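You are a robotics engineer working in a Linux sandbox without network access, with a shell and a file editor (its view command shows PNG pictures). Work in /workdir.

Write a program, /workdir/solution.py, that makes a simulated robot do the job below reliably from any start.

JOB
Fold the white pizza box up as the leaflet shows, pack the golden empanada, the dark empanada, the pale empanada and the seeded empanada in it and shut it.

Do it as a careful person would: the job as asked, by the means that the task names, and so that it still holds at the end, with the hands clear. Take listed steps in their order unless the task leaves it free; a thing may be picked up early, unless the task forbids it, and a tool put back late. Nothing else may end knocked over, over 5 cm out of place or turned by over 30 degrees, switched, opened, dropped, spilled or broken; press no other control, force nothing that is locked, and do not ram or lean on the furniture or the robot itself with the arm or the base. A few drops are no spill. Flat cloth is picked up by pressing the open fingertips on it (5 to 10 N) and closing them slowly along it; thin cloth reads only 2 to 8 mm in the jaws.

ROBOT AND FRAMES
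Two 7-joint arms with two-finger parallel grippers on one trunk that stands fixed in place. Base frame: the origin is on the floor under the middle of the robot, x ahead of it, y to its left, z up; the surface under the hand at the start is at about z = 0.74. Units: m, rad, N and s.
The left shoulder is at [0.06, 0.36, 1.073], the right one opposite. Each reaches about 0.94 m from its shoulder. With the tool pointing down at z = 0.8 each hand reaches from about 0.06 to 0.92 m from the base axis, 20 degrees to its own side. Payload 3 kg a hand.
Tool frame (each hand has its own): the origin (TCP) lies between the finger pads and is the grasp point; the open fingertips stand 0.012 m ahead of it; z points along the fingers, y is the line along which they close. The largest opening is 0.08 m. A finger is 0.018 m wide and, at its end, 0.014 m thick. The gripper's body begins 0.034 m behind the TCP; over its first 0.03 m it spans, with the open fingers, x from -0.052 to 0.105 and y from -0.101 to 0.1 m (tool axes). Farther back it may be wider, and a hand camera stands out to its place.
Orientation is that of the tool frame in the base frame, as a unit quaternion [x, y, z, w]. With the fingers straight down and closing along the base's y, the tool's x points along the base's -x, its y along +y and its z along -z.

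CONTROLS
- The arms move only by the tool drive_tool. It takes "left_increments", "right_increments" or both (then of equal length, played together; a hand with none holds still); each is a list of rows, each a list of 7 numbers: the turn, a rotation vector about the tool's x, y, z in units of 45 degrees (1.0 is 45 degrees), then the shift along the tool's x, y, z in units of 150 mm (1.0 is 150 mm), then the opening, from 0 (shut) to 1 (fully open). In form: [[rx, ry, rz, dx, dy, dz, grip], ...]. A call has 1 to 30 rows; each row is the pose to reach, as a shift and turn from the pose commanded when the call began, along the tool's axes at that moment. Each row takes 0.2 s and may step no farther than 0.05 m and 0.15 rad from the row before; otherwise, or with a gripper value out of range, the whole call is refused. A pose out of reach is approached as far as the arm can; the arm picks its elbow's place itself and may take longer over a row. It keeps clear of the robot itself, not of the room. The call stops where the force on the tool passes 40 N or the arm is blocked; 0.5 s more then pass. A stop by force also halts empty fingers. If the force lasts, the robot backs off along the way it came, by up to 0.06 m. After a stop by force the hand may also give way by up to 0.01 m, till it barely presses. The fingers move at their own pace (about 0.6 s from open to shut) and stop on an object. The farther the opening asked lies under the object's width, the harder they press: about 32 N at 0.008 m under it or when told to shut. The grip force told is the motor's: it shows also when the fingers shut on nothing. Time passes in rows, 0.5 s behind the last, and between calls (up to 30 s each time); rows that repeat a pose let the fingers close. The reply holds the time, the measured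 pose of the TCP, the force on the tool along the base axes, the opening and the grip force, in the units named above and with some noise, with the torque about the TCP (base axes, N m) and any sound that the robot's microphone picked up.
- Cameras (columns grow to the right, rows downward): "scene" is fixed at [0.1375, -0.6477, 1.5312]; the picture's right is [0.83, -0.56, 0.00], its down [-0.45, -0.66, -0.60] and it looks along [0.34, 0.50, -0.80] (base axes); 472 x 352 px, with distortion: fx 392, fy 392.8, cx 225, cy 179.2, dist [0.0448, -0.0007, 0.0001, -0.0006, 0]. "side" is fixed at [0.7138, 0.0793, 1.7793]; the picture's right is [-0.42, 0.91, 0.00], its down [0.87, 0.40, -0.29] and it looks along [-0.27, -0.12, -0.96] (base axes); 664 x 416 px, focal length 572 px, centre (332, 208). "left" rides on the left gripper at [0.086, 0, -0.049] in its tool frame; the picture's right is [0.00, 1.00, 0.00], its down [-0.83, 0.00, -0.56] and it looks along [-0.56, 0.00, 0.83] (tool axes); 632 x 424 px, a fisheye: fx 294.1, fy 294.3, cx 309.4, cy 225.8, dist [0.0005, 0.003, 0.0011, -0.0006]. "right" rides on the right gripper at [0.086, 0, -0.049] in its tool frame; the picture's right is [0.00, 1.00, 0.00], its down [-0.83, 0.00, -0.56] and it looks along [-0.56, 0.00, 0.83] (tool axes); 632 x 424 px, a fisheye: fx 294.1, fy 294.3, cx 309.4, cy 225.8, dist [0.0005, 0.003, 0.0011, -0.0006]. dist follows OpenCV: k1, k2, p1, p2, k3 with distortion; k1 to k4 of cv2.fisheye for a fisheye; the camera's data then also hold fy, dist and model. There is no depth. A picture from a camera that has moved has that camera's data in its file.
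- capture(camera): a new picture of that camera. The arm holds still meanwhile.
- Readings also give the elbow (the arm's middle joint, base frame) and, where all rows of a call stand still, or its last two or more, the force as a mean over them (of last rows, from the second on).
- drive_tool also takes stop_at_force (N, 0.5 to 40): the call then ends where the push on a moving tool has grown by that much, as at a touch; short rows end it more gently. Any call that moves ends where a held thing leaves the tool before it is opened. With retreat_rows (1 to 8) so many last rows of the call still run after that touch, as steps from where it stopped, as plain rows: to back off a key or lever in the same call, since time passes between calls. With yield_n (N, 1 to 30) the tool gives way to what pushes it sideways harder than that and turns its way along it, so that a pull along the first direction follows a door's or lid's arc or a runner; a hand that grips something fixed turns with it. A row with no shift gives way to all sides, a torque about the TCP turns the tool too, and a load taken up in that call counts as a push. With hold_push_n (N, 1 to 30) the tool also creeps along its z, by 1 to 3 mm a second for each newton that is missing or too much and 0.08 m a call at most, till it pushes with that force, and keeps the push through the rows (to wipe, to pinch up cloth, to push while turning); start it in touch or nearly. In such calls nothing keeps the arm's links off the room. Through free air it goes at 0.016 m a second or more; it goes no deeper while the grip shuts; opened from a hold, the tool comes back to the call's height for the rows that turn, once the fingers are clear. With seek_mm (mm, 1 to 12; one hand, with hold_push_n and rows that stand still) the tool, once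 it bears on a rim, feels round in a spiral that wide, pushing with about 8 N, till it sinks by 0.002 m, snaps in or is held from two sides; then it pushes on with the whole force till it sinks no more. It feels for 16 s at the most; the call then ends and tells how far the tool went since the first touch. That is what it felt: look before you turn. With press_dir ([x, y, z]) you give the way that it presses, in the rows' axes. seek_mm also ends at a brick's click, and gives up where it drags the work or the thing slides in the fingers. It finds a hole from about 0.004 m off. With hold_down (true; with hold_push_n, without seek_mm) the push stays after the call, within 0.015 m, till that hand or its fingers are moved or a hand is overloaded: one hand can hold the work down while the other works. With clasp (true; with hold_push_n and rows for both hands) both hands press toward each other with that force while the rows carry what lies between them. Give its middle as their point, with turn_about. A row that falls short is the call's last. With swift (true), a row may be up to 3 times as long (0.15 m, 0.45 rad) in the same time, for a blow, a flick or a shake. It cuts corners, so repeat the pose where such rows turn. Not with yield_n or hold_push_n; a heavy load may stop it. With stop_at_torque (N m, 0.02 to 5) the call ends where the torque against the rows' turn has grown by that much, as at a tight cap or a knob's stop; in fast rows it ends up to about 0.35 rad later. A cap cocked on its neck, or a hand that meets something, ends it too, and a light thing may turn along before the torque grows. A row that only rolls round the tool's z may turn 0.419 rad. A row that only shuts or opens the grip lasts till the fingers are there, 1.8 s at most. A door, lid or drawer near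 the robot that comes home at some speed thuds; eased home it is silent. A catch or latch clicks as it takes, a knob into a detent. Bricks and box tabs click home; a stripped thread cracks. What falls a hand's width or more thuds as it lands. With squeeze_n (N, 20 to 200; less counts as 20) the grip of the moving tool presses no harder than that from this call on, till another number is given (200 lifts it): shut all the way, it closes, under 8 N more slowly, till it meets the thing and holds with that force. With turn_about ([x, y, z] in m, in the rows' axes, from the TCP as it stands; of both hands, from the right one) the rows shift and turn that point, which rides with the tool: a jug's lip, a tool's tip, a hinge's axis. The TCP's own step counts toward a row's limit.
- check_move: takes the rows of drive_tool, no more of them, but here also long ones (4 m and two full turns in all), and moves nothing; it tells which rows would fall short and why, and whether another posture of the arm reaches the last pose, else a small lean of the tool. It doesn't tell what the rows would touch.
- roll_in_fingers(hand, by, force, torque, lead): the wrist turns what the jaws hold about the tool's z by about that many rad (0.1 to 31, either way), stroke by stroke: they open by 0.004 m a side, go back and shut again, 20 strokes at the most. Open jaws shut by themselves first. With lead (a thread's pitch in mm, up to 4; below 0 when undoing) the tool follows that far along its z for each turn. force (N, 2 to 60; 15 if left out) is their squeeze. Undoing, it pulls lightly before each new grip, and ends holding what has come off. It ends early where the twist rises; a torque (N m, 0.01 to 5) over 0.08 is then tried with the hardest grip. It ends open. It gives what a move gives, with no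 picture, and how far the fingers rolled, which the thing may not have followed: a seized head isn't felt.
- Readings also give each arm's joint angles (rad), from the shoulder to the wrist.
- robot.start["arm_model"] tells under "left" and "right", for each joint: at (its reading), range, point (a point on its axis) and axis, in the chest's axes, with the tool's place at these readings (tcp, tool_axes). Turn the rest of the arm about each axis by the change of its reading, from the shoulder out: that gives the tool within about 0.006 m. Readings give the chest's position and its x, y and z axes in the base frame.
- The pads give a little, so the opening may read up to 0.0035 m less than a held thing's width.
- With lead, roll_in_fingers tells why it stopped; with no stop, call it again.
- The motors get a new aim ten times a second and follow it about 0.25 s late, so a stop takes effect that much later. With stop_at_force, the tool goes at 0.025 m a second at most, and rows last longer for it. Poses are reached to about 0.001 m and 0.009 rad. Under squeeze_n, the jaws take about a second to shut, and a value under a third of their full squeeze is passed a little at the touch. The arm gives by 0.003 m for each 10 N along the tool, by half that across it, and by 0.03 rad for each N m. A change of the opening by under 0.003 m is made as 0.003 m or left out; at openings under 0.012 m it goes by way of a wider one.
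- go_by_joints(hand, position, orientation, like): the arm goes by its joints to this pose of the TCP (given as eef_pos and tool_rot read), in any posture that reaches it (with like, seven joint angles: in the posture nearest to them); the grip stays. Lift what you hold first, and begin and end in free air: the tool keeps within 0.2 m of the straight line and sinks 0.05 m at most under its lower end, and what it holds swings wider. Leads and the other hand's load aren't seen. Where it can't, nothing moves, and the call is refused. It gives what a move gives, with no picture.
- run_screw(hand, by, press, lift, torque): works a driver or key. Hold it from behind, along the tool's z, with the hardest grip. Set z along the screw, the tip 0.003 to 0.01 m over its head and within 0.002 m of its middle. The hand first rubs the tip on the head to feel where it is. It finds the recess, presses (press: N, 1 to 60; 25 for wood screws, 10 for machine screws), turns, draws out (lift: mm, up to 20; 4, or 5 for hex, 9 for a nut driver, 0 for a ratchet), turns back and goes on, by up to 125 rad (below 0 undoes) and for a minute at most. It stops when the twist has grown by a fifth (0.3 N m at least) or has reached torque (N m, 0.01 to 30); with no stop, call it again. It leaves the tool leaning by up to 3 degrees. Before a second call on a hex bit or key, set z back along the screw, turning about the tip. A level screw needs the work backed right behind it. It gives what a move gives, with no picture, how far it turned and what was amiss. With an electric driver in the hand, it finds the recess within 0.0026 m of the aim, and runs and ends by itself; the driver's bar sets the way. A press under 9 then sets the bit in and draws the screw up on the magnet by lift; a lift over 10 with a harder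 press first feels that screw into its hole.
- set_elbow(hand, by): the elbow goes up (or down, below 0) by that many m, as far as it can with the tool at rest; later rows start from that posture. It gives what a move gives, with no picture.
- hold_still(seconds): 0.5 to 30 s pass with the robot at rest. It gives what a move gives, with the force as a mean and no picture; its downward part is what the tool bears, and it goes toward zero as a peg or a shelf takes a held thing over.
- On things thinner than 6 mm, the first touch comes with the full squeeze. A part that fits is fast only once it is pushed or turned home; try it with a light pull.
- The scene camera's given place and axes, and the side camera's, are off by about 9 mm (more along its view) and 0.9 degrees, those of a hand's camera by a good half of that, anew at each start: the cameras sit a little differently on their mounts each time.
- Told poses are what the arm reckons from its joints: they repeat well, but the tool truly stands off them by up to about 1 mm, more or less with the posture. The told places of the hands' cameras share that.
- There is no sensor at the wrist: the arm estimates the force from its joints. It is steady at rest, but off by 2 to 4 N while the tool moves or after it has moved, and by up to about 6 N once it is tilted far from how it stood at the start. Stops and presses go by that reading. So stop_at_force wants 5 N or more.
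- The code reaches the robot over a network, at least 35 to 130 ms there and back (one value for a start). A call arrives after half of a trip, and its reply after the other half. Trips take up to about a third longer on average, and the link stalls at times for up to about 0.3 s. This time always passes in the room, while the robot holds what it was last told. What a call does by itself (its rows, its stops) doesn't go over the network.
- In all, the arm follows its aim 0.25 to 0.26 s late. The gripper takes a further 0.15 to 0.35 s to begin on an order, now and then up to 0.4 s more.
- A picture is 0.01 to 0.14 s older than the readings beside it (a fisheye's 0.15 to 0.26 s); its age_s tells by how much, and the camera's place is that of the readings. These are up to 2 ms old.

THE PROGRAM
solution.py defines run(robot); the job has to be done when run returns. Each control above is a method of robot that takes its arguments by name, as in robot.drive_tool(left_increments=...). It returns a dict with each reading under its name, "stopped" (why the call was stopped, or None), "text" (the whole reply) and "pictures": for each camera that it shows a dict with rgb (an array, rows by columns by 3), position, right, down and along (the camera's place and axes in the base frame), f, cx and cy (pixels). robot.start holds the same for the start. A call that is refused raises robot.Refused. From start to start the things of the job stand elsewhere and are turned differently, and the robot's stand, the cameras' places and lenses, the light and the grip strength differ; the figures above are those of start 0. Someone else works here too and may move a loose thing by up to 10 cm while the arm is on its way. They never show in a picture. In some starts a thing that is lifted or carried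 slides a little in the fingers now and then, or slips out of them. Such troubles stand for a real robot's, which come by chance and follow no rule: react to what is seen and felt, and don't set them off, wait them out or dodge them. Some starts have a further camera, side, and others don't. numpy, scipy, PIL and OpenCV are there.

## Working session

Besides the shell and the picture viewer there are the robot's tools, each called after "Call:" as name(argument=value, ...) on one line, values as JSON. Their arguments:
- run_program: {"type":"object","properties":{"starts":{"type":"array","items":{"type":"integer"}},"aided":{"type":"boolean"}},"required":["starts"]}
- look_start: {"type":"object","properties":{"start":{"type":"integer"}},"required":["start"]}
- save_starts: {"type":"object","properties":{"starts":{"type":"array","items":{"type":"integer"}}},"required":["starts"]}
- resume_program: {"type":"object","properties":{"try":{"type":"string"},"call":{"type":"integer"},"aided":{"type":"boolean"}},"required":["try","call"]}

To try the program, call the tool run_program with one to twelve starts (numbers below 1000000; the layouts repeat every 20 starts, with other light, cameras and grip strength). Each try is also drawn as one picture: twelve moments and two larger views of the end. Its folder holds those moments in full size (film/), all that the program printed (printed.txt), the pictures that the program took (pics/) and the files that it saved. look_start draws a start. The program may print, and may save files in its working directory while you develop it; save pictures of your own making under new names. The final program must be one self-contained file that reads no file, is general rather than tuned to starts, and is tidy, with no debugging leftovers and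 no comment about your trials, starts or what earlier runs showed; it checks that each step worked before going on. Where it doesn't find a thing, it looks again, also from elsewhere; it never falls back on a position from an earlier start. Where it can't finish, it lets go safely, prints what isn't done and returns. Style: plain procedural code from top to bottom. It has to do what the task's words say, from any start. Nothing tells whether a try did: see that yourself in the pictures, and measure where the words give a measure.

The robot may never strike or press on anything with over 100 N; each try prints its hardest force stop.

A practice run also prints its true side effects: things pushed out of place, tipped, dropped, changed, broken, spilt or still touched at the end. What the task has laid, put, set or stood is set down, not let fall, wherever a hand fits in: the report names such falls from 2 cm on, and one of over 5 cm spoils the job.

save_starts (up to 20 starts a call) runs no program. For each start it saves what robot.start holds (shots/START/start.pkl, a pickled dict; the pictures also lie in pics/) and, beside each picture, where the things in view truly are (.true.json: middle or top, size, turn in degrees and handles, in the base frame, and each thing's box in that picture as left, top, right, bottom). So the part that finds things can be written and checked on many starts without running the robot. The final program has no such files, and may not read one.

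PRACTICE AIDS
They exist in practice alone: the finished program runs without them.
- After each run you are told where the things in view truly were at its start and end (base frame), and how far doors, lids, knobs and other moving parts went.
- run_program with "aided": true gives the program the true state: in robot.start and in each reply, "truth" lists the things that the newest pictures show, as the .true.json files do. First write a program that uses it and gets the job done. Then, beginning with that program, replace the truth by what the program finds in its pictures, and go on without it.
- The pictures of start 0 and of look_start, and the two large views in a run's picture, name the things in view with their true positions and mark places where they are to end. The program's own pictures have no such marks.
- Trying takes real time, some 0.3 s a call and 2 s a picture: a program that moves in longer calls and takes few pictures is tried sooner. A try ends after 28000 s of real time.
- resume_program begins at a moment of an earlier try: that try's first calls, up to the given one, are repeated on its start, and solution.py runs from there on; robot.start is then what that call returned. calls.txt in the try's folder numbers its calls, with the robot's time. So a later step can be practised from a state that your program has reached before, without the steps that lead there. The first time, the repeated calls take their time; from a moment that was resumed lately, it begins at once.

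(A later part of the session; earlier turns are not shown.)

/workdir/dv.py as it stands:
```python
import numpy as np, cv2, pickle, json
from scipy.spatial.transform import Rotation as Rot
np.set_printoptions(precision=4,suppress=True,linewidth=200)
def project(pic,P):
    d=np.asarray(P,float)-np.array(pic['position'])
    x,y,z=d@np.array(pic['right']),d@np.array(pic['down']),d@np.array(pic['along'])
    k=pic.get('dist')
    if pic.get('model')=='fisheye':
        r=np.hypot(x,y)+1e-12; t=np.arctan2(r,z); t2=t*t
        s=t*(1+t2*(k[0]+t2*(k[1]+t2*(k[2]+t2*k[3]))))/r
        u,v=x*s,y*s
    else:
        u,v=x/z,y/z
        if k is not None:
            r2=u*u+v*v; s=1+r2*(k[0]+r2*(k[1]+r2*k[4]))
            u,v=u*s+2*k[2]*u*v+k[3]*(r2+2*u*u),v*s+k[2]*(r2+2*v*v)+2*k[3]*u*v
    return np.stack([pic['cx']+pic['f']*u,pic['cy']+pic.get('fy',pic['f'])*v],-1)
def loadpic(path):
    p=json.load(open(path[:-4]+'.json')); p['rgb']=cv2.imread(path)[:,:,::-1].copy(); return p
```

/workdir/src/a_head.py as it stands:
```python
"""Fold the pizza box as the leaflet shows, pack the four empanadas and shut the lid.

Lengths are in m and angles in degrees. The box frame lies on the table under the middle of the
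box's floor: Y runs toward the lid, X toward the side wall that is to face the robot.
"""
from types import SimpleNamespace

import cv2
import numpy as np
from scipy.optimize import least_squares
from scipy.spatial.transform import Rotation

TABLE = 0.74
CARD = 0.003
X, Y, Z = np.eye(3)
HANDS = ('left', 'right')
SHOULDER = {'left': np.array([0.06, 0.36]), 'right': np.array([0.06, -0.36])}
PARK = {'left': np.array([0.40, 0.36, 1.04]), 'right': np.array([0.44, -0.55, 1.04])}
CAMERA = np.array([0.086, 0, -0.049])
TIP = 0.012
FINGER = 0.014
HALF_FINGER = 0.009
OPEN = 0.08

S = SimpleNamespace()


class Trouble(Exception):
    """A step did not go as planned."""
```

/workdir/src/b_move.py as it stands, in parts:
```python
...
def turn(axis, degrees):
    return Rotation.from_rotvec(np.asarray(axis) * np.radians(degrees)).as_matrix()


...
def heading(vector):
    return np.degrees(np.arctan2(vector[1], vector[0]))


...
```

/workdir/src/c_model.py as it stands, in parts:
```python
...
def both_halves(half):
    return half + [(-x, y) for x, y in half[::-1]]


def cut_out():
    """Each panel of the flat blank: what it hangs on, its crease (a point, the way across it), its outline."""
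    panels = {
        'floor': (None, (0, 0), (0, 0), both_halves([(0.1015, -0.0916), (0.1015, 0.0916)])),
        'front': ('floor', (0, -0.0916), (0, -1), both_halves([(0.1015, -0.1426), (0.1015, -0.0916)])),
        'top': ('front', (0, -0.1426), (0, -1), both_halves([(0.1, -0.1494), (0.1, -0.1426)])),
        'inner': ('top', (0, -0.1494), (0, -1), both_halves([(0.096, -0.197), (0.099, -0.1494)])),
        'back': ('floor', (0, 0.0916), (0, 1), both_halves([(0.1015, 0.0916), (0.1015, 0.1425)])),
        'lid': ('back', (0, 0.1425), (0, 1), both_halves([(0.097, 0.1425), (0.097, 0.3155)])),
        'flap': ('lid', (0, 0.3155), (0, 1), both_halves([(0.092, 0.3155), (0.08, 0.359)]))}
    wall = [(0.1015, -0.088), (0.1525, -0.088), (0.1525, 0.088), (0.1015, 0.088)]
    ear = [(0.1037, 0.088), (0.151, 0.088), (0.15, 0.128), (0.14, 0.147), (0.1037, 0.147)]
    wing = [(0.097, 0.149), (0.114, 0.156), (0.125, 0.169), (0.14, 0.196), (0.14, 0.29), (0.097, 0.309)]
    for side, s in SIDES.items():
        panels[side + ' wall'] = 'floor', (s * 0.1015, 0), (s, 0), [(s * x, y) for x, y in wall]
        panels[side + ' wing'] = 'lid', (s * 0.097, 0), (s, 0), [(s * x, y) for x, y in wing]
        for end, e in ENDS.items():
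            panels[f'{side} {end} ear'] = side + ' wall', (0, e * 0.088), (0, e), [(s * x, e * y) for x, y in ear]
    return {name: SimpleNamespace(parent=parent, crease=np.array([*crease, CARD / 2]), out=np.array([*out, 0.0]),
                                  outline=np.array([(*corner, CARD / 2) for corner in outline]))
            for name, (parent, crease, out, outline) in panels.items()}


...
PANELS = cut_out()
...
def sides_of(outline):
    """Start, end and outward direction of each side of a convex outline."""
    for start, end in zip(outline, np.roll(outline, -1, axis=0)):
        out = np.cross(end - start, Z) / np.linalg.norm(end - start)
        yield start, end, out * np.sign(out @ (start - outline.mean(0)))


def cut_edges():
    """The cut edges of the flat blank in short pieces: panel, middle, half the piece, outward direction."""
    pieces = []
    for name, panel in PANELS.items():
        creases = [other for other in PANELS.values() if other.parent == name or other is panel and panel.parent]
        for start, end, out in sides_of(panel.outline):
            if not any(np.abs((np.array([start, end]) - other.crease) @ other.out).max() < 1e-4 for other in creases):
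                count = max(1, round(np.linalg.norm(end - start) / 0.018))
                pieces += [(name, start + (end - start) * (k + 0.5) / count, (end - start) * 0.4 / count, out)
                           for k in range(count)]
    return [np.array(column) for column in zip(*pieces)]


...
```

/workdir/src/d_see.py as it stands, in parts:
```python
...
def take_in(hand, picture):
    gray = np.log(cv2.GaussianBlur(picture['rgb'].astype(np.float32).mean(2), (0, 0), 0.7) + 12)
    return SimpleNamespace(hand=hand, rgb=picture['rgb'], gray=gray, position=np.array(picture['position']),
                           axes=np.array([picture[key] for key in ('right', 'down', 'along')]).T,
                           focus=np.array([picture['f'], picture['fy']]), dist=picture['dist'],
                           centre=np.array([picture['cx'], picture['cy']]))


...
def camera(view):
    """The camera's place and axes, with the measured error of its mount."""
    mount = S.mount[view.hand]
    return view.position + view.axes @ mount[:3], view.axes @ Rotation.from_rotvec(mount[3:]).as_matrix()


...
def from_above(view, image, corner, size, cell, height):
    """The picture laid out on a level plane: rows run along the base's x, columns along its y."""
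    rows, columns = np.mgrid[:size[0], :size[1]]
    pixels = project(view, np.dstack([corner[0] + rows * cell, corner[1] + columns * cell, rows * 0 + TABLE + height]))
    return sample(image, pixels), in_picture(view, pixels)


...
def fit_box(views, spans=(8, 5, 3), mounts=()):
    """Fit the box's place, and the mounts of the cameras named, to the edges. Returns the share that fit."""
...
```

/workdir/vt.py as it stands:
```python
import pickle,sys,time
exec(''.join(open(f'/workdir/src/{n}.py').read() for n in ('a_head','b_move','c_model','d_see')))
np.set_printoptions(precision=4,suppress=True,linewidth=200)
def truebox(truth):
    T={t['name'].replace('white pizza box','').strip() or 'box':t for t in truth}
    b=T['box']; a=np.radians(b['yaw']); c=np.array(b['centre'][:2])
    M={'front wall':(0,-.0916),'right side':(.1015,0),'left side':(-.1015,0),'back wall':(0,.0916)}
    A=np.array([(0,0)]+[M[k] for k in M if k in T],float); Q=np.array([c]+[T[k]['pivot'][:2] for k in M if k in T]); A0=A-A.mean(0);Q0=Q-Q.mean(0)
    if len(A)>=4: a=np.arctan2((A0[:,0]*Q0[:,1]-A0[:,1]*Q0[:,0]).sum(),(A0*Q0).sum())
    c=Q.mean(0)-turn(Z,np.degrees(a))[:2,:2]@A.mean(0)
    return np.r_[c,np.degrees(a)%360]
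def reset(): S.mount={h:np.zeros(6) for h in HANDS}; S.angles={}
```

View /workdir/v/b.png

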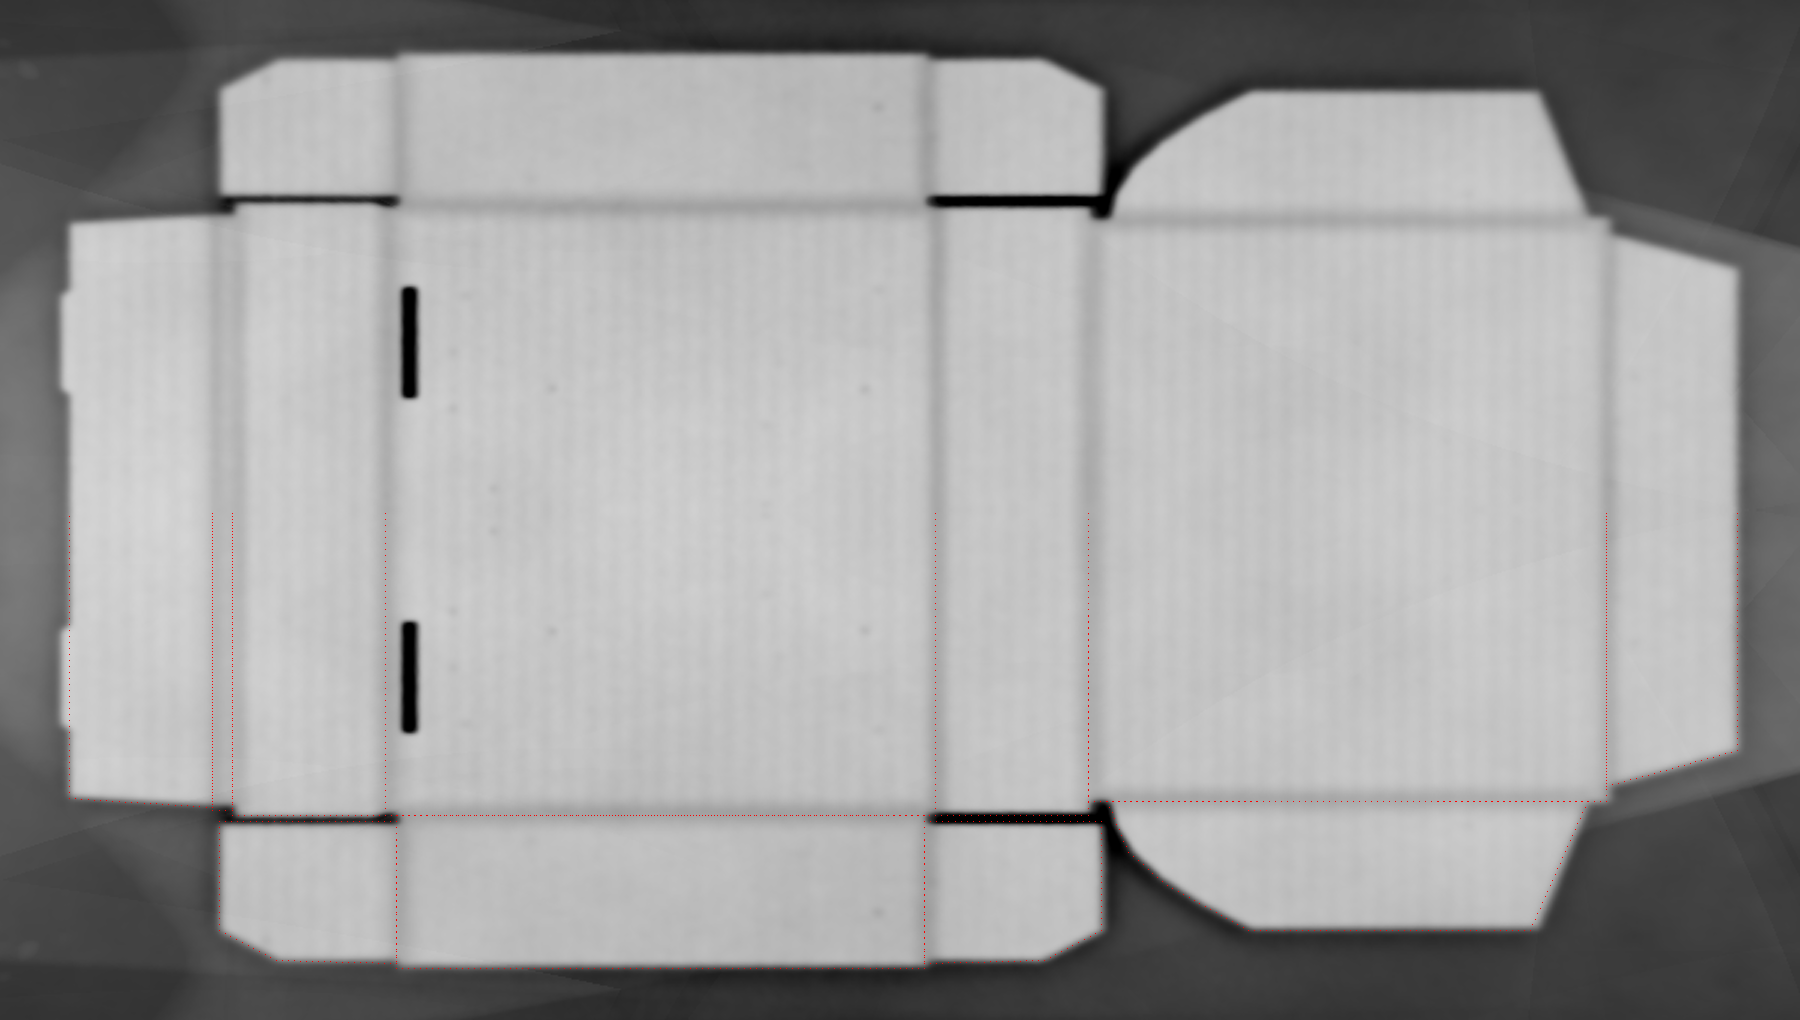

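```bash
cd /workdir && python3 - <<'E'
s=open('src/c_model.py').read()
s=s.replace("both_halves([(0.1015, -0.1426), (0.1015, -0.0916)])","both_halves([(0.1025, -0.1426), (0.1025, -0.0916)])")
s=s.replace("both_halves([(0.1, -0.1494), (0.1, -0.1426)])","both_halves([(0.099, -0.1494), (0.099, -0.1426)])")
s=s.replace("both_halves([(0.096, -0.197), (0.099, -0.1494)])),","both_halves([\n            (0.039, -0.1977), (0.039, -0.2003), (0.072, -0.2003), (0.072, -0.1977), (0.0955, -0.1977), (0.0985, -0.1494)])),")
s=s.replace("both_halves([(0.1015, 0.0916), (0.1015, 0.1425)])","both_halves([(0.101, 0.0916), (0.101, 0.1425)])")
s=s.replace("[(0.092, 0.3155), (0.08, 0.359)]","[(0.0918, 0.3155), (0.0803, 0.359)]")
s=s.replace("[(0.1015, -0.088), (0.1525, -0.088), (0.1525, 0.088), (0.1015, 0.088)]","[(0.1015, -0.088), (0.1523, -0.088), (0.1523, 0.088), (0.1015, 0.088)]")
s=s.replace("[(0.1037, 0.088), (0.151, 0.088), (0.15, 0.128), (0.14, 0.147), (0.1037, 0.147)]","[(0.1045, 0.088), (0.1503, 0.088), (0.1503, 0.1285), (0.1405, 0.1475), (0.1045, 0.1475)]")
s=s.replace("[(0.097, 0.149), (0.114, 0.156), (0.125, 0.169), (0.14, 0.196), (0.14, 0.29), (0.097, 0.309)]","[(0.097, 0.1497), (0.113, 0.156), (0.1255, 0.170), (0.1397, 0.1965), (0.1397, 0.2925), (0.097, 0.3085)]")
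s=s.replace("""        out = np.cross(end - start, Z) / np.linalg.norm(end - start)
        yield start, end, out * np.sign(out @ (start - outline.mean(0)))""","""        if np.linalg.norm(end - start) > 0.005:
            out = np.cross(end - start, Z) / np.linalg.norm(end - start)
            yield start, end, out * np.sign(out @ (start - outline.mean(0)))""")
s=s.replace("of each side of a convex outline","of each side of an outline, but for the tiny ones")
s=s.replace("""    pieces = []
    for name, panel in PANELS.items():
        creases""","""    pieces = [('floor', np.array([s * x, -0.0841 - e * 0.0026, CARD / 2]), X * 0.007, Y * e)
              for s in (-1, 1) for x in (0.047, 0.065) for e in (-1, 1)]
    for name, panel in PANELS.items():
        creases""")
s=s.replace("The cut edges of the flat blank in short","The cut edges of the flat blank and its slots in short")
open('src/c_model.py','w').write(s)
E
cat > /tmp/t.py <<'E'
exec(open('/workdir/vt.py').read())
import collections
R=collections.defaultdict(list)
for s in (5,6,12,19):
    D=pickle.load(open(f'runs/047_start{s}/data.pkl','rb')); reset()
    V=[take_in(d['hand'],d['pic']) for d in D]
    tb=truebox(sum([d['truth'] for d in D],[])); S.box=tb.copy()
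    t=time.time(); q=fit_box([V[i] for i in (0,1,2,3,4,6,7,8,9)],(12,8,5,3,3),HANDS)
    e,w,found=S.fit
    print(s,round(q,3),(S.box-tb)*[1000,1000,1],S.mount['left']*1000,S.mount['right']*1000,np.median(np.abs(e[w>.9])))
    k=0
    for v,seen,(px,ac,tr) in found:
        for n,p,o,t in zip(seen.names,seen.points,seen.outs,tr):
            if t>.9 and abs(e[k])<2: R[(n.replace('near ','').replace('far ',''),round(abs(o[0]),2),round(o[1],2),round(p[1],3) if abs(o[1])>.99 else 0, int(np.sign(o[0]*p[0])))].append(-e[k])
            k+=1
    full=S.box.copy(); M=dict(S.mount)
    for i in range(10):
        S.box=full.copy(); q=fit_box([V[i]],(5,3)); print('   ',D[i]['tag'],round(q,2),((S.box-full)*[1000,1000,1]).round(1),end='')
    print()
    for idx in ((0,2,3,6,7),(0,1,2,6,8),(0,1,6),(0,3,7,8)):
        reset(); S.box=tb.copy(); q=fit_box([V[i] for i in idx],(12,8,5,3,3),HANDS); print('     sub',idx,((S.box-full)*[1000,1000,1]).round(2),[((S.mount[h]-M[h])*1000).round(1) for h in HANDS])
for k,v in R.items(): print(k,len(v),round(np.mean(v),2),round(np.std(v),2))
E
python3 /tmp/t.py
```

```text
5 0.957 [ 0.4334 -0.2238 -0.1188] [ 6.1538 -1.0096  0.3306 -4.0958 -6.6819  7.4803] [-3.1183 -1.8309  3.4216 -0.5158 -1.6797  8.1979] 0.2951492407636235
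    r0 0.96 [-0.2 -0.5 -0. ]    r1 1.0 [ 0.7 -0.5 -0.1]    r2 0.96 [-0.  -0.7 -0. ]    r3 0.98 [ 0.3 -0.5 -0. ]    r4 0.99 [-0.  -0.2 -0.1]    l0 0.99 [-0.3  0.8  0.1]    l1 0.98 [-0.1  0.6  0.1]    l2 0.99 [-0.7  1.4  0.1]    l3 1.0 [0.2 0.7 0.1]    l4 1.0 [-0.1  1.   0.1]
     sub (0, 2, 3, 6, 7) [-0.01  0.02 -0.02] [array([ 1.5, -0.1,  1.1, -0.4, -3. , -0.1]), array([-0.4,  0.3,  0.4,  0.1,  0.7,  0.4])]
     sub (0, 1, 2, 6, 8) [-0.04 -0.53  0.01] [array([-1.5, -3.9, -1.1, -8.5,  1.9,  0. ]), array([ 0.7,  0.2,  0.3,  0.9, -1.6, -0.6])]
     sub (0, 1, 6) [-0.8  -3.39  0.04] [array([-5. , -0.2,  0.3,  0.7,  1.4,  1.4]), array([-1.1, -1.1, -0.1, -0. , -3. , -1.8])]
     sub (0, 3, 7, 8) [-0.85  0.7  -0.19] [array([-0.3, -0.5,  0.1, -1.6,  1.8,  3.6]), array([-1.9, -0.9, -0.2, -1.4,  3.7,  4.4])]
6 0.949 [0.2603 0.9134 0.1347] [-0.4409 -0.1086  1.8437 -0.1638 -3.3255  2.1357] [-0.6888  2.4284 10.3637 -0.7673 -0.3469 -6.9104] 0.3304158365544299
    r0 0.98 [-0.3 -0.2 -0.1]    r1 1.0 [ 0.6 -0.7  0. ]    r2 0.94 [ 0.2 -0.8 -0.1]    r3 0.99 [ 1.2 -0.1 -0.1]    r4 1.0 [ 0.  -0.5 -0. ]    l0 0.99 [ 1.3 -0.1  0.1]    l1 0.99 [-0.   0.4  0.1]    l2 0.99 [-0.7  0.3  0.1]    l3 0.99 [-0.   0.9  0.1]    l4 0.96 [-0.   0.2  0.1]
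     sub (0, 2, 3, 6, 7) [ 0.37 -0.79  0.16] [array([ 2.2,  1. ,  0.8,  1.7, -2.9, -4.3]), array([-0.7,  0.6,  1. ,  0.5,  0.4, -3.8])]
     sub (0, 1, 2, 6, 8) [-0.01 -0.53 -0.07] [array([-0.6, -3.6, -0.8, -7.8, -1. ,  0.6]), array([ 1.2,  0.1,  0.5,  0.3, -2.9, -0.4])]
     sub (0, 1, 6) [ 3.13  0.15 -0.18] [array([-0.6,  2. ,  0.3, -3.2, -0.3,  4. ]), array([ 0.8,  1.2,  0.4, -3.8, -1.5,  1.8])]
     sub (0, 3, 7, 8) [-0.53  0.31 -0.06] [array([ 0.4, -0.2,  0.2,  0.5, -0.8,  1.1]), array([-4.4, -0.5, -0.1,  0.2,  7.2,  2.5])]
12 0.994 [0.1051 0.6213 0.0185] [ 3.4937 -1.7833 -0.6865  1.7632  2.292   2.7174] [-1.4976  1.0468 -6.3027 -0.7118 -5.3008 -2.8581] 0.2450072621138238
    r0 1.0 [-0.3 -0.6 -0. ]    r1 1.0 [0.7 0.1 0. ]    r2 1.0 [-0.1 -0.6 -0. ]    r3 1.0 [ 0.2 -0.4 -0. ]    r4 1.0 [ 0.  -0.3 -0. ]    l0 0.98 [0.  0.2 0. ]    l1 1.0 [-0.1  0.   0. ]    l2 1.0 [-0.2  0.9  0. ]    l3 1.0 [0.1 0.7 0.1]    l4 0.95 [-0.   0.3  0. ]
     sub (0, 2, 3, 6, 7) [-0.03  0.2  -0.27] [array([ 1.4,  1.4,  0.8,  2.3, -2.9,  3.3]), array([ 0.7,  0. ,  0.5, -0.1, -2.1,  4.3])]
     sub (0, 1, 2, 6, 8) [-0.24 -0.94  0.21] [array([-0.3, -2.8, -1.3, -5. ,  0.6, -3.9]), array([ 0.2, -0.3,  0.3, -0.3, -0. , -4. ])]
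     sub (0, 1, 6) [ 2.61 -1.07  0.2 ] [array([-1. ,  3.2,  0.8,  2.1,  0.7, -2.6]), array([-1. , -0.1, -0.5, -6.4,  2.1, -3.3])]
     sub (0, 3, 7, 8) [-0.45  1.05 -0.38] [array([ 1.1, -0. ,  0.5, -0. , -2.8,  5.4]), array([-1.4, -1.1, -0.7, -1.9,  2.5,  8.1])]
19 0.98 [ 0.7025  1.1132 -0.0885] [  0.3853   1.912    8.9885  12.7858  -5.5652 -11.825 ] [ 0.3595  7.3067  0.9872  2.0771 16.373   0.0938] 0.20672751864016392
    r0 1.0 [-0.3  0.3  0. ]    r1 1.0 [ 0.5 -0.   0.1]    r2 1.0 [ 0.1  0.5 -0. ]    r3 1.0 [-0.2  0.3  0. ]    r4 0.97 [-0.   0.2  0. ]    l0 1.0 [-1.1  0.2  0. ]    l1 1.0 [ 0.1 -0.   0. ]    l2 1.0 [ 0.2 -1.1 -0.1]    l3 1.0 [-0.2 -1.  -0. ]    l4 0.99 [-0.  -0.6 -0.1]
     sub (0, 2, 3, 6, 7) [ 0.01 -0.01  0.09] [array([-0.3, -2.6, -0.3, -4.8,  0.3, -1.9]), array([ 0.1, -0.3,  0.3, -0.9, -0.1, -1.9])]
     sub (0, 1, 2, 6, 8) [ 0.15  0.29 -0.12] [array([ 0.2,  2.7,  0.9,  5.1, -0.6,  3. ]), array([ 0.2, -0.8,  0. , -1.8, -0.7,  1.8])]
     sub (0, 1, 6) [-0.85 -0.35 -0.05] [array([-0.3, -0.6, -0. ,  0.6, -0.3,  1. ]), array([-1.1, -0.2, -0. ,  1.3,  0.6,  1.5])]
     sub (0, 3, 7, 8) [ 0.22 -0.8   0.14] [array([-1.4, -1.3, -0.3, -3.5,  3.3, -2.2]), array([ 1.1,  1.4,  1. ,  2.3, -2.6, -3.5])]
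('floor', np.float64(0.0), np.float64(-1.0), np.float64(-0.081), 0) 135 0.38 0.6
('floor', np.float64(0.0), np.float64(1.0), np.float64(-0.087), 0) 135 0.25 0.53
('front', np.float64(1.0), np.float64(0.0), 0, 1) 178 -0.39 0.35
('top', np.float64(1.0), np.float64(0.0), 0, 1) 60 -0.22 0.4
('inner', np.float64(0.0), np.float64(-1.0), np.float64(-0.2), 0) 124 0.05 0.35
('inner', np.float64(0.0), np.float64(-1.0), np.float64(-0.198), 0) 183 -0.11 0.37
('inner', np.float64(1.0), np.float64(-0.06), 0, 1) 172 0.13 0.33
('back', np.float64(1.0), np.float64(0.0), 0, 1) 181 0.12 0.33
('flap', np.float64(0.97), np.float64(0.26), 0, 1) 70 0.25 0.27
('flap', np.float64(0.0), np.float64(1.0), np.float64(0.359), 0) 148 -0.05 0.38
('wall', np.float64(1.0), np.float64(0.0), 0, 1) 546 0.08 0.32
('wing', np.float64(0.37), np.float64(-0.93), 0, 1) 58 0.5 0.61
('wing', np.float64(0.75), np.float64(-0.67), 0, 1) 55 -0.03 0.51
('wing', np.float64(0.88), np.float64(-0.47), 0, 1) 109 0.1 0.47
('wing', np.float64(1.0), np.float64(0.0), 0, 1) 250 0.22 0.37
('wing', np.float64(0.35), np.float64(0.94), 0, 1) 118 0.56 0.53
('front ear', np.float64(1.0), np.float64(0.0), 0, 1) 107 0.11 0.33
('front ear', np.float64(0.89), np.float64(-0.46), 0, 1) 53 -0.16 0.31
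('front ear', np.float64(0.0), np.float64(-1.0), np.float64(-0.148), 0) 111 -0.14 0.42
('front ear', np.float64(1.0), np.float64(0.0), 0, -1) 178 -0.64 0.37
('back ear', np.float64(1.0), np.float64(0.0), 0, 1) 102 0.15 0.25
('back ear', np.float64(0.89), np.float64(0.46), 0, 1) 51 -0.1 0.35
('back ear', np.float64(0.0), np.float64(1.0), np.float64(0.148), 0) 111 0.05 0.58
('back ear', np.float64(1.0), np.float64(0.0), 0, -1) 178 -0.29 0.37
```

```bash
cd /workdir && cat >> src/d_see.py <<'E'


def search(view, points, outs, low, high, yaws, cell=0.004):
    """The place (x, y, yaw) between low and high where a shape's edges fit the picture best, bright side in."""
    margin = int(np.linalg.norm(points[:, :2], axis=1).max() / cell) + 2
    count = ((np.asarray(high) - low) / cell).astype(int) + 1
    levels, level_of = np.unique(np.round((points[:, 2] - CARD) / 0.012), return_inverse=True)
    maps = []
    for level in levels:
        gray, seen = from_above(view, view.gray, np.asarray(low) - margin * cell, 2 * (count + 2 * margin),
                                cell / 2, CARD + level * 0.012)
        slope = np.dstack(np.gradient(cv2.GaussianBlur(gray, (0, 0), 1)))
        slope *= (seen / (np.linalg.norm(slope, axis=2) + 0.012))[..., None]
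        falls = np.array([cv2.blur(cv2.dilate(np.maximum(-slope @ turn(Z, way)[:2, 0], 0) ** 3, np.ones((5, 5))), (3, 3))
                          for way in range(0, 360, 15)])[:, ::2, ::2]
        maps.append(falls - falls.mean(0))
    best = -np.inf, None
    for yaw in yaws:
        cells = np.round(points @ turn(Z, yaw)[:2].T / cell).astype(int) + margin
        ways = np.round((heading(outs.T) + yaw) / 15).astype(int) % 24
        score = sum(maps[level][way, row:row + count[0], column:column + count[1]]
                    for level, way, (row, column) in zip(level_of, ways, cells)) / len(points)
        if score.max() > best[0]:
            best = score.max(), np.array([*(low + cell * np.array(np.unravel_index(score.argmax(), score.shape))), yaw])
    return best


def along_sides(sides):
    """Points and outward directions along straight edges, each given as start, end and outward direction."""
    return (np.concatenate([np.linspace(start, end, 14)[1:-1] for start, end, _ in sides]),
            np.repeat([out for _, _, out in sides], 12, axis=0))


def find_leaflet(view):
    """The middle and the heading of the leaflet's foot; its own x runs up the slope."""
    foot, slope = Y * LEAFLET_WIDTH / 2, np.array([0.12, 0, 0.12 * LEAFLET_SLOPE])
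    shape = along_sides([(-foot, foot, -X), (-foot, foot, -X), (foot, foot + slope, Y), (-foot, slope - foot, -Y)])
    return search(view, *shape, (0.5, -0.55), (0.98, 0.15), range(-40, 41, 2))


def find_board(view):
    points, outs = along_sides(list(sides_of(BOARD)))
    return search(view, points, -outs, (0.25, -0.1), (0.85, 0.55), range(0, 180, 3))


def find_table_edge(view):
    """How far ahead the table begins: from there on the picture is grey."""
    colour, seen = from_above(view, view.rgb.astype(np.float32), (0.12, -0.7), (190, 450), 0.002, 0)
    ratio = colour / np.median(colour[160:][seen[160:]], axis=0)
    grey = (ratio.min(2) > 0.55) & (ratio.min(2) > 0.85 * ratio.max(2))
    bare = np.nonzero((grey & seen).sum(1) < 0.5 * seen.sum(1))[0]
    return 0.12 + 0.002 * (bare[-1] + 1) if len(bare) else 0.12
E
cat >> src/a_head.py <<'E'
E
python3 - <<'E'
s=open('/workdir/src/a_head.py').read()
s=s.replace("OPEN = 0.08\n","""OPEN = 0.08
LEAFLET_WIDTH = 0.42
LEAFLET_SLOPE = 1.37
BOARD_TOP = 0.014
BOARD = np.array([(x * 0.08, y * 0.13, BOARD_TOP) for x, y in ((1, 1), (-1, 1), (-1, -1), (1, -1))])
""")
open('/workdir/src/a_head.py','w').write(s)
E
cat > /tmp/t.py <<'E'
exec(open('/workdir/vt.py').read())
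for s in (5,6,12,19):
    D=pickle.load(open(f'runs/047_start{s}/data.pkl','rb')); reset()
    V=[take_in(d['hand'],d['pic']) for d in D]; T={t['name']:t for d in D for t in d['truth']}
    tb=truebox(sum([d['truth'] for d in D],[])); t=time.time()
    r=search(V[0],EDGES[1]+Z*CARD/2,EDGES[3],(0.3,-0.5),(0.75,0.15),range(0,360,2)); print(s,r,tb,time.time()-t)
    S.box=r[1]; print(fit_box(V[:1]),S.box)
    fit_box([V[i] for i in (0,1,2,3,6,7,8)],(12,8,5,3,3),HANDS)
    L=T['leaflet']; a=L['yaw']+90; print('  leaflet true',np.array(L['centre'][:2])-turn(Z,a)[:2,0]*L['size'][1]/2,a,L['size'],[find_leaflet(V[i]) for i in (1,0,6)])
    b=T.get('serving board'); print('  board',b and (b['centre'],b['yaw']%180),[find_board(V[i]) for i in (5,0,1,6)])
    print('  edge',[round(find_table_edge(V[i]),3) for i in (0,2,3,6,7)],time.time()-t)
E
python3 /tmp/t.py | sed 's/np.float64//g;s/array//g'
```

```text
5 ((0.39385021507577334), ([ 0.46 , -0.328, 16.   ])) [ 0.459  -0.329  15.3371] 0.710782527923584
0.7086614173228346 [ 0.4618 -0.3283 15.5527]
  leaflet true [ 0.7415 -0.1977] 1.0 [0.42, 0.193, 0.265] [((0.38145616176463654), ([ 0.744, -0.198,  0.   ])), ((0.26740655665498175), ([ 0.744, -0.23 ,  0.   ])), ((0.23337279087446136), ([ 0.744, -0.198,  2.   ]))]
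  board ([0.604, 0.247, 0.747], 143.0) [((0.610831473538027), ([  0.602,   0.248, 144.   ])), ((0.39370870621559667), ([  0.598,   0.236, 144.   ])), ((0.47213438229162996), ([  0.606,   0.24 , 144.   ])), ((0.4542230683757993), ([  0.598,   0.236, 144.   ]))]
  edge [(0.274), (0.274), (0.276), (0.274), (0.274)] 9.275011539459229
6 ((0.3640813666066576), ([  0.424,  -0.176, 170.   ])) [  0.4288  -0.1768 169.5602] 0.5214214324951172
0.4251968503937008 [  0.4278  -0.1713 169.2372]
  leaflet true [ 0.7184 -0.1387] -14.0 [0.42, 0.193, 0.265] [((0.434972036426912), ([  0.72 ,  -0.138, -14.   ])), ((0.30686353934373134), ([  0.72 ,  -0.138, -14.   ])), ((0.25885809002690935), ([  0.728,  -0.106, -14.   ]))]
  board ([0.461, 0.234, 0.747], 69.0) [((0.5992085025476658), ([ 0.462,  0.236, 69.   ])), ((0.4727955499033695), ([ 0.458,  0.22 , 69.   ])), ((0.28925453398561235), ([ 0.462,  0.22 , 69.   ])), ((0.5079236162658386), ([ 0.458,  0.224, 69.   ]))]
  edge [(0.272), (0.266), (0.274), (0.272), (0.272)] 8.660496711730957
12 ((0.39550356630025896), ([  0.384,  -0.196, 184.   ])) [  0.3872  -0.2026 183.1134] 0.5505008697509766
0.5354330708661418 [  0.3866  -0.2005 182.9072]
  leaflet true [ 0.6646 -0.2889] -12.0 [0.42, 0.193, 0.265] [((0.40944559859331237), ([  0.664,  -0.29 , -12.   ])), ((0.361793108146332), ([  0.668,  -0.286, -12.   ])), ((0.3480748200041505), ([  0.668,  -0.286, -12.   ]))]
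  board ([0.481, 0.112, 0.747], 50.0) [((0.6184433626718603), ([ 0.482,  0.112, 51.   ])), ((0.5312764267186777), ([ 0.486,  0.108, 51.   ])), ((0.4244504056447329), ([ 0.486,  0.108, 51.   ])), ((0.5533411328400406), ([ 0.478,  0.104, 51.   ]))]
  edge [(0.224), (0.224), (0.226), (0.224), (0.224)] 10.202817916870117
19 ((0.36776071899302865), ([  0.44 ,  -0.244, 178.   ])) [  0.4454  -0.2376 179.1118] 0.6556472778320312
0.8582677165354331 [  0.4393  -0.2442 178.8351]
  leaflet true [ 0.6817 -0.3449] -9.0 [0.42, 0.193, 0.265] [((0.4036216447840278), ([  0.684,  -0.342, -10.   ])), ((0.2621732630240516), ([  0.684,  -0.338, -10.   ])), ((0.2610519729271019), ([  0.684,  -0.346, -10.   ]))]
  board ([0.527, 0.096, 0.747], 97.0) [((0.6153723647485779), ([ 0.526,  0.096, 96.   ])), ((0.5227156479086154), ([ 0.526,  0.088, 96.   ])), ((0.521111347925519), ([ 0.526,  0.088, 96.   ])), ((0.4929874004196024), ([ 0.526,  0.092, 96.   ]))]
  edge [(0.274), (0.274), (0.274), (0.274), (0.274)] 11.00899887084961
```

```bash
cd /workdir && cat > /tmp/t.py <<'E'
exec(open('/workdir/vt.py').read())
import json,glob
out={}
for s in range(20):
    T={}
    for f in glob.glob(f'shots/{s}/pics/*.true.json'):
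        j=json.load(open(f)); j=j if isinstance(j,list) else j.get('things',j)
        for t in j: T[t['name']]=t
    st=pickle.load(open(f'shots/{s}/start.pkl','rb')); reset()
    V={h:take_in(h,st['pictures'][h]) for h in HANDS}
    L=T.get('leaflet'); b=T.get('serving board'); w=T.get('white pizza box')
    lf=L and np.r_[np.array(L['centre'][:2])-turn(Z,L['yaw']+90)[:2,0]*L['size'][1]/2,L['yaw']+90]
    bf=b and np.r_[b['centre'][:2],b['yaw']]
    print(s,w and (w['centre'][:2],w['yaw']),lf,bf,L and L['size'],round(find_table_edge(V['right']),3))
    out[s]=dict(box=np.r_[w['centre'][:2],w['yaw']%360],leaflet=lf,board=bf)
pickle.dump(out,open('lay.pkl','wb'))
E
python3 /tmp/t.py 2>&1 | sed 's/np.float64//g;s/array//g' | tail -25
```

```text
0 ([0.485, -0.126], 156.0) None [   0.51     0.269 -154.   ] None 0.12
1 ([0.455, -0.273], 171.0) [ 0.6946 -0.1756 -2.    ] [ 0.438  0.192 31.   ] [0.42, 0.193, 0.265] 0.12
2 ([0.474, -0.227], 153.0) [ 0.7296 -0.1516 -2.    ] [ 0.499  0.252 23.   ] [0.42, 0.193, 0.265] 0.12
3 ([0.532, -0.13], 156.0) [ 0.7495 -0.2327  1.    ] [   0.718    0.297 -127.   ] [0.42, 0.193, 0.265] 0.12
4 ([0.442, 0.016], -167.0) None [  0.445   0.411 -17.   ] None 0.12
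5 ([0.459, -0.329], 15.0) [ 0.7415 -0.1977  1.    ] [  0.604   0.247 -37.   ] [0.42, 0.193, 0.265] 0.12
6 ([0.429, -0.177], 170.0) [  0.7184  -0.1387 -14.    ] [   0.461    0.234 -111.   ] [0.42, 0.193, 0.265] 0.12
7 ([0.409, -0.141], -172.0) None [   0.431    0.252 -111.   ] None 0.12
8 ([0.622, 0.034], 173.0) None [   0.594    0.403 -178.   ] None 0.12
9 ([0.634, -0.238], 162.0) None [ 0.648  0.12  93.   ] None 0.332
10 ([0.563, -0.308], 153.0) [  0.7606  -0.2289 -12.    ] [  0.628   0.142 -74.   ] [0.42, 0.193, 0.265] 0.12
11 ([0.493, -0.208], 148.0) [ 0.7749 -0.1626 -5.    ] [ 0.55   0.135 42.   ] [0.42, 0.193, 0.265] 0.12
12 ([0.387, -0.203], -177.0) [  0.6646  -0.2889 -12.    ] [   0.481    0.112 -130.   ] [0.42, 0.193, 0.265] 0.12
13 ([0.435, -0.142], 167.0) None [0.47 0.24 2.  ] None 0.12
14 ([0.554, -0.168], 161.0) None [  0.475   0.178 -16.   ] None 0.12
15 ([0.495, -0.256], 166.0) None [ 0.481  0.179 13.   ] None 0.12
16 ([0.476, -0.249], 154.0) None [  0.656   0.187 143.   ] None 0.12
17 ([0.524, -0.198], -164.0) None [   0.503    0.238 -109.   ] None 0.12
18 ([0.542, -0.082], 177.0) None [  0.661   0.375 105.   ] None 0.12
19 ([0.445, -0.238], 179.0) [ 0.6817 -0.3449 -9.    ] [  0.527   0.096 -83.   ] [0.42, 0.193, 0.265] 0.12
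```

```bash
cd /workdir && cat > /tmp/t.py <<'E'
exec(open('/workdir/vt.py').read())
import dv
out=pickle.load(open('lay.pkl','rb'))
project=lambda v,P: dv.project(v.pic,P)
def in_picture(v,px): return (px[...,0]>2)&(px[...,1]>2)&(px[...,0]<v.rgb.shape[1]-2)&(px[...,1]<v.rgb.shape[0]-2)
edge={0:.235,1:.235,2:.27,3:.31,4:.21,5:.274,6:.272,7:.25,8:.38,9:.32,10:.33,11:.30,12:.224,13:.26,14:.28,15:.28,16:.29,17:.28,18:.37,19:.274}
for s in range(20):
    st=pickle.load(open(f'shots/{s}/start.pkl','rb')); R=[]
    for c in ('scene','side'):
        p=st['pictures'][c]; p.setdefault('fy',p['f']); p.setdefault('dist',None); v=take_in('left',p); v.pic=p
        foot, slope = Y * LEAFLET_WIDTH / 2, np.array([0.06, 0, 0.06 * LEAFLET_SLOPE])
        shape = along_sides([(-foot, foot, -X), (-foot, foot, -X), (foot, foot + slope, Y), (-foot, slope - foot, -Y)])
        R.append(search(v, *shape, (0.6, -0.45), (0.95, 0.05), range(-20, 21, 2)))
    b=max(R,key=lambda r:r[0]); print(s,[(round(float(r[0]),2),r[1]) for r in R],out[s]['leaflet'])
    if out[s]['leaflet'] is None: out[s]['leaflet']=b[1]
    out[s]['edge']=edge[s]
pickle.dump(out,open('lay.pkl','wb'))
E
python3 /tmp/t.py 2>&1 | sed 's/np.float64//g;s/array//g' | tail -25
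```

```text
0 [(0.45, ([ 0.724, -0.138, -2.   ])), (0.44, ([ 0.696, -0.134, -2.   ]))] None
1 [(0.38, ([ 0.692, -0.17 , -2.   ])), (0.41, ([ 0.684, -0.178, -2.   ]))] [ 0.6946 -0.1756 -2.    ]
2 [(0.34, ([ 0.756, -0.106, -2.   ])), (0.44, ([ 0.728, -0.158, -2.   ]))] [ 0.7296 -0.1516 -2.    ]
3 [(0.43, ([ 0.76 , -0.234,  2.   ])), (0.31, ([ 0.744, -0.23 ,  0.   ]))] [ 0.7495 -0.2327  1.    ]
4 [(0.44, ([ 0.724, -0.122,  0.   ])), (0.42, ([ 0.716, -0.138, -2.   ]))] None
5 [(0.45, ([ 0.752, -0.202,  2.   ])), (0.52, ([ 0.744, -0.186,  0.   ]))] [ 0.7415 -0.1977  1.    ]
6 [(0.3, ([  0.724,  -0.158, -14.   ])), (0.31, ([  0.716,  -0.126, -14.   ]))] [  0.7184  -0.1387 -14.    ]
7 [(0.39, ([ 0.7  , -0.022,  8.   ])), (0.37, ([ 0.7 , -0.03,  8.  ]))] None
8 [(0.44, ([ 0.86 , -0.106,  8.   ])), (0.37, ([ 0.852, -0.106,  6.   ]))] None
9 [(0.33, ([ 0.796, -0.174,  4.   ])), (0.42, ([ 0.816, -0.162,  4.   ]))] None
10 [(0.35, ([ 0.816, -0.214, -6.   ])), (0.44, ([  0.756,  -0.214, -12.   ]))] [  0.7606  -0.2289 -12.    ]
11 [(0.38, ([ 0.76 , -0.146, -4.   ])), (0.5, ([ 0.756, -0.162, -4.   ]))] [ 0.7749 -0.1626 -5.    ]
12 [(0.39, ([  0.66,  -0.29, -12.  ])), (0.32, ([  0.656,  -0.29 , -12.   ]))] [  0.6646  -0.2889 -12.    ]
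13 [(0.44, ([ 0.736, -0.274,  8.   ])), (0.39, ([ 0.692, -0.27 ,  6.   ]))] None
14 [(0.4, ([ 0.78, -0.27, -4.  ])), (0.5, ([ 0.74 , -0.266, -8.   ]))] None
15 [(0.43, ([ 0.728, -0.27 , 16.   ])), (0.37, ([ 0.716, -0.274, 14.   ]))] None
16 [(0.43, ([ 0.76 , -0.306, 12.   ])), (0.47, ([ 0.78 , -0.318, 12.   ]))] None
17 [(0.34, ([ 0.772, -0.146,  4.   ])), (0.5, ([ 0.748, -0.146,  4.   ]))] None
18 [(0.33, ([ 0.868, -0.038, -2.   ])), (0.47, ([ 0.872, -0.046, -2.   ]))] None
19 [(0.37, ([ 0.676, -0.334, -6.   ])), (0.38, ([  0.68 ,  -0.338, -10.   ]))] [ 0.6817 -0.3449 -9.    ]
```

```bash
cd /workdir && cat > /tmp/t.py <<'E'
exec(open('/workdir/vt.py').read())
D=pickle.load(open(f'runs/047_start5/data.pkl','rb')); reset()
V=[take_in(d['hand'],d['pic']) for d in D]; S.box=truebox(sum([d['truth'] for d in D],[]))
fit_box([V[i] for i in (0,1,2,3,6,7,8)],(12,8,5,3,3),HANDS)
rows=[]
for i in (0,2,3,7):
    im,ok=from_above(V[i],V[i].rgb,(0.0,-0.7),(300,1400),0.001,0)
    im=np.ascontiguousarray((255*(im/255)**.6).astype(np.uint8)[::-1,::-1,::-1])
    for x in (.1,.15,.2): cv2.line(im,(0,299-int(x*1000)),(1400,299-int(x*1000)),(0,255,0),1)
    for y in (-.5,0,.5): cv2.line(im,(1399-int((y+.7)*1000),0),(1399-int((y+.7)*1000),300),(0,255,0),1)
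    rows.append(im); print(camera(V[i])[0])
cv2.imwrite('v/b.png',np.vstack(rows))
E
python3 /tmp/t.py
```

```text
[ 0.4393 -0.2243  1.1574]
[ 0.4848 -0.3409  1.0967]
[ 0.4765 -0.0605  1.097 ]
[ 0.486  -0.0188  1.1   ]
```

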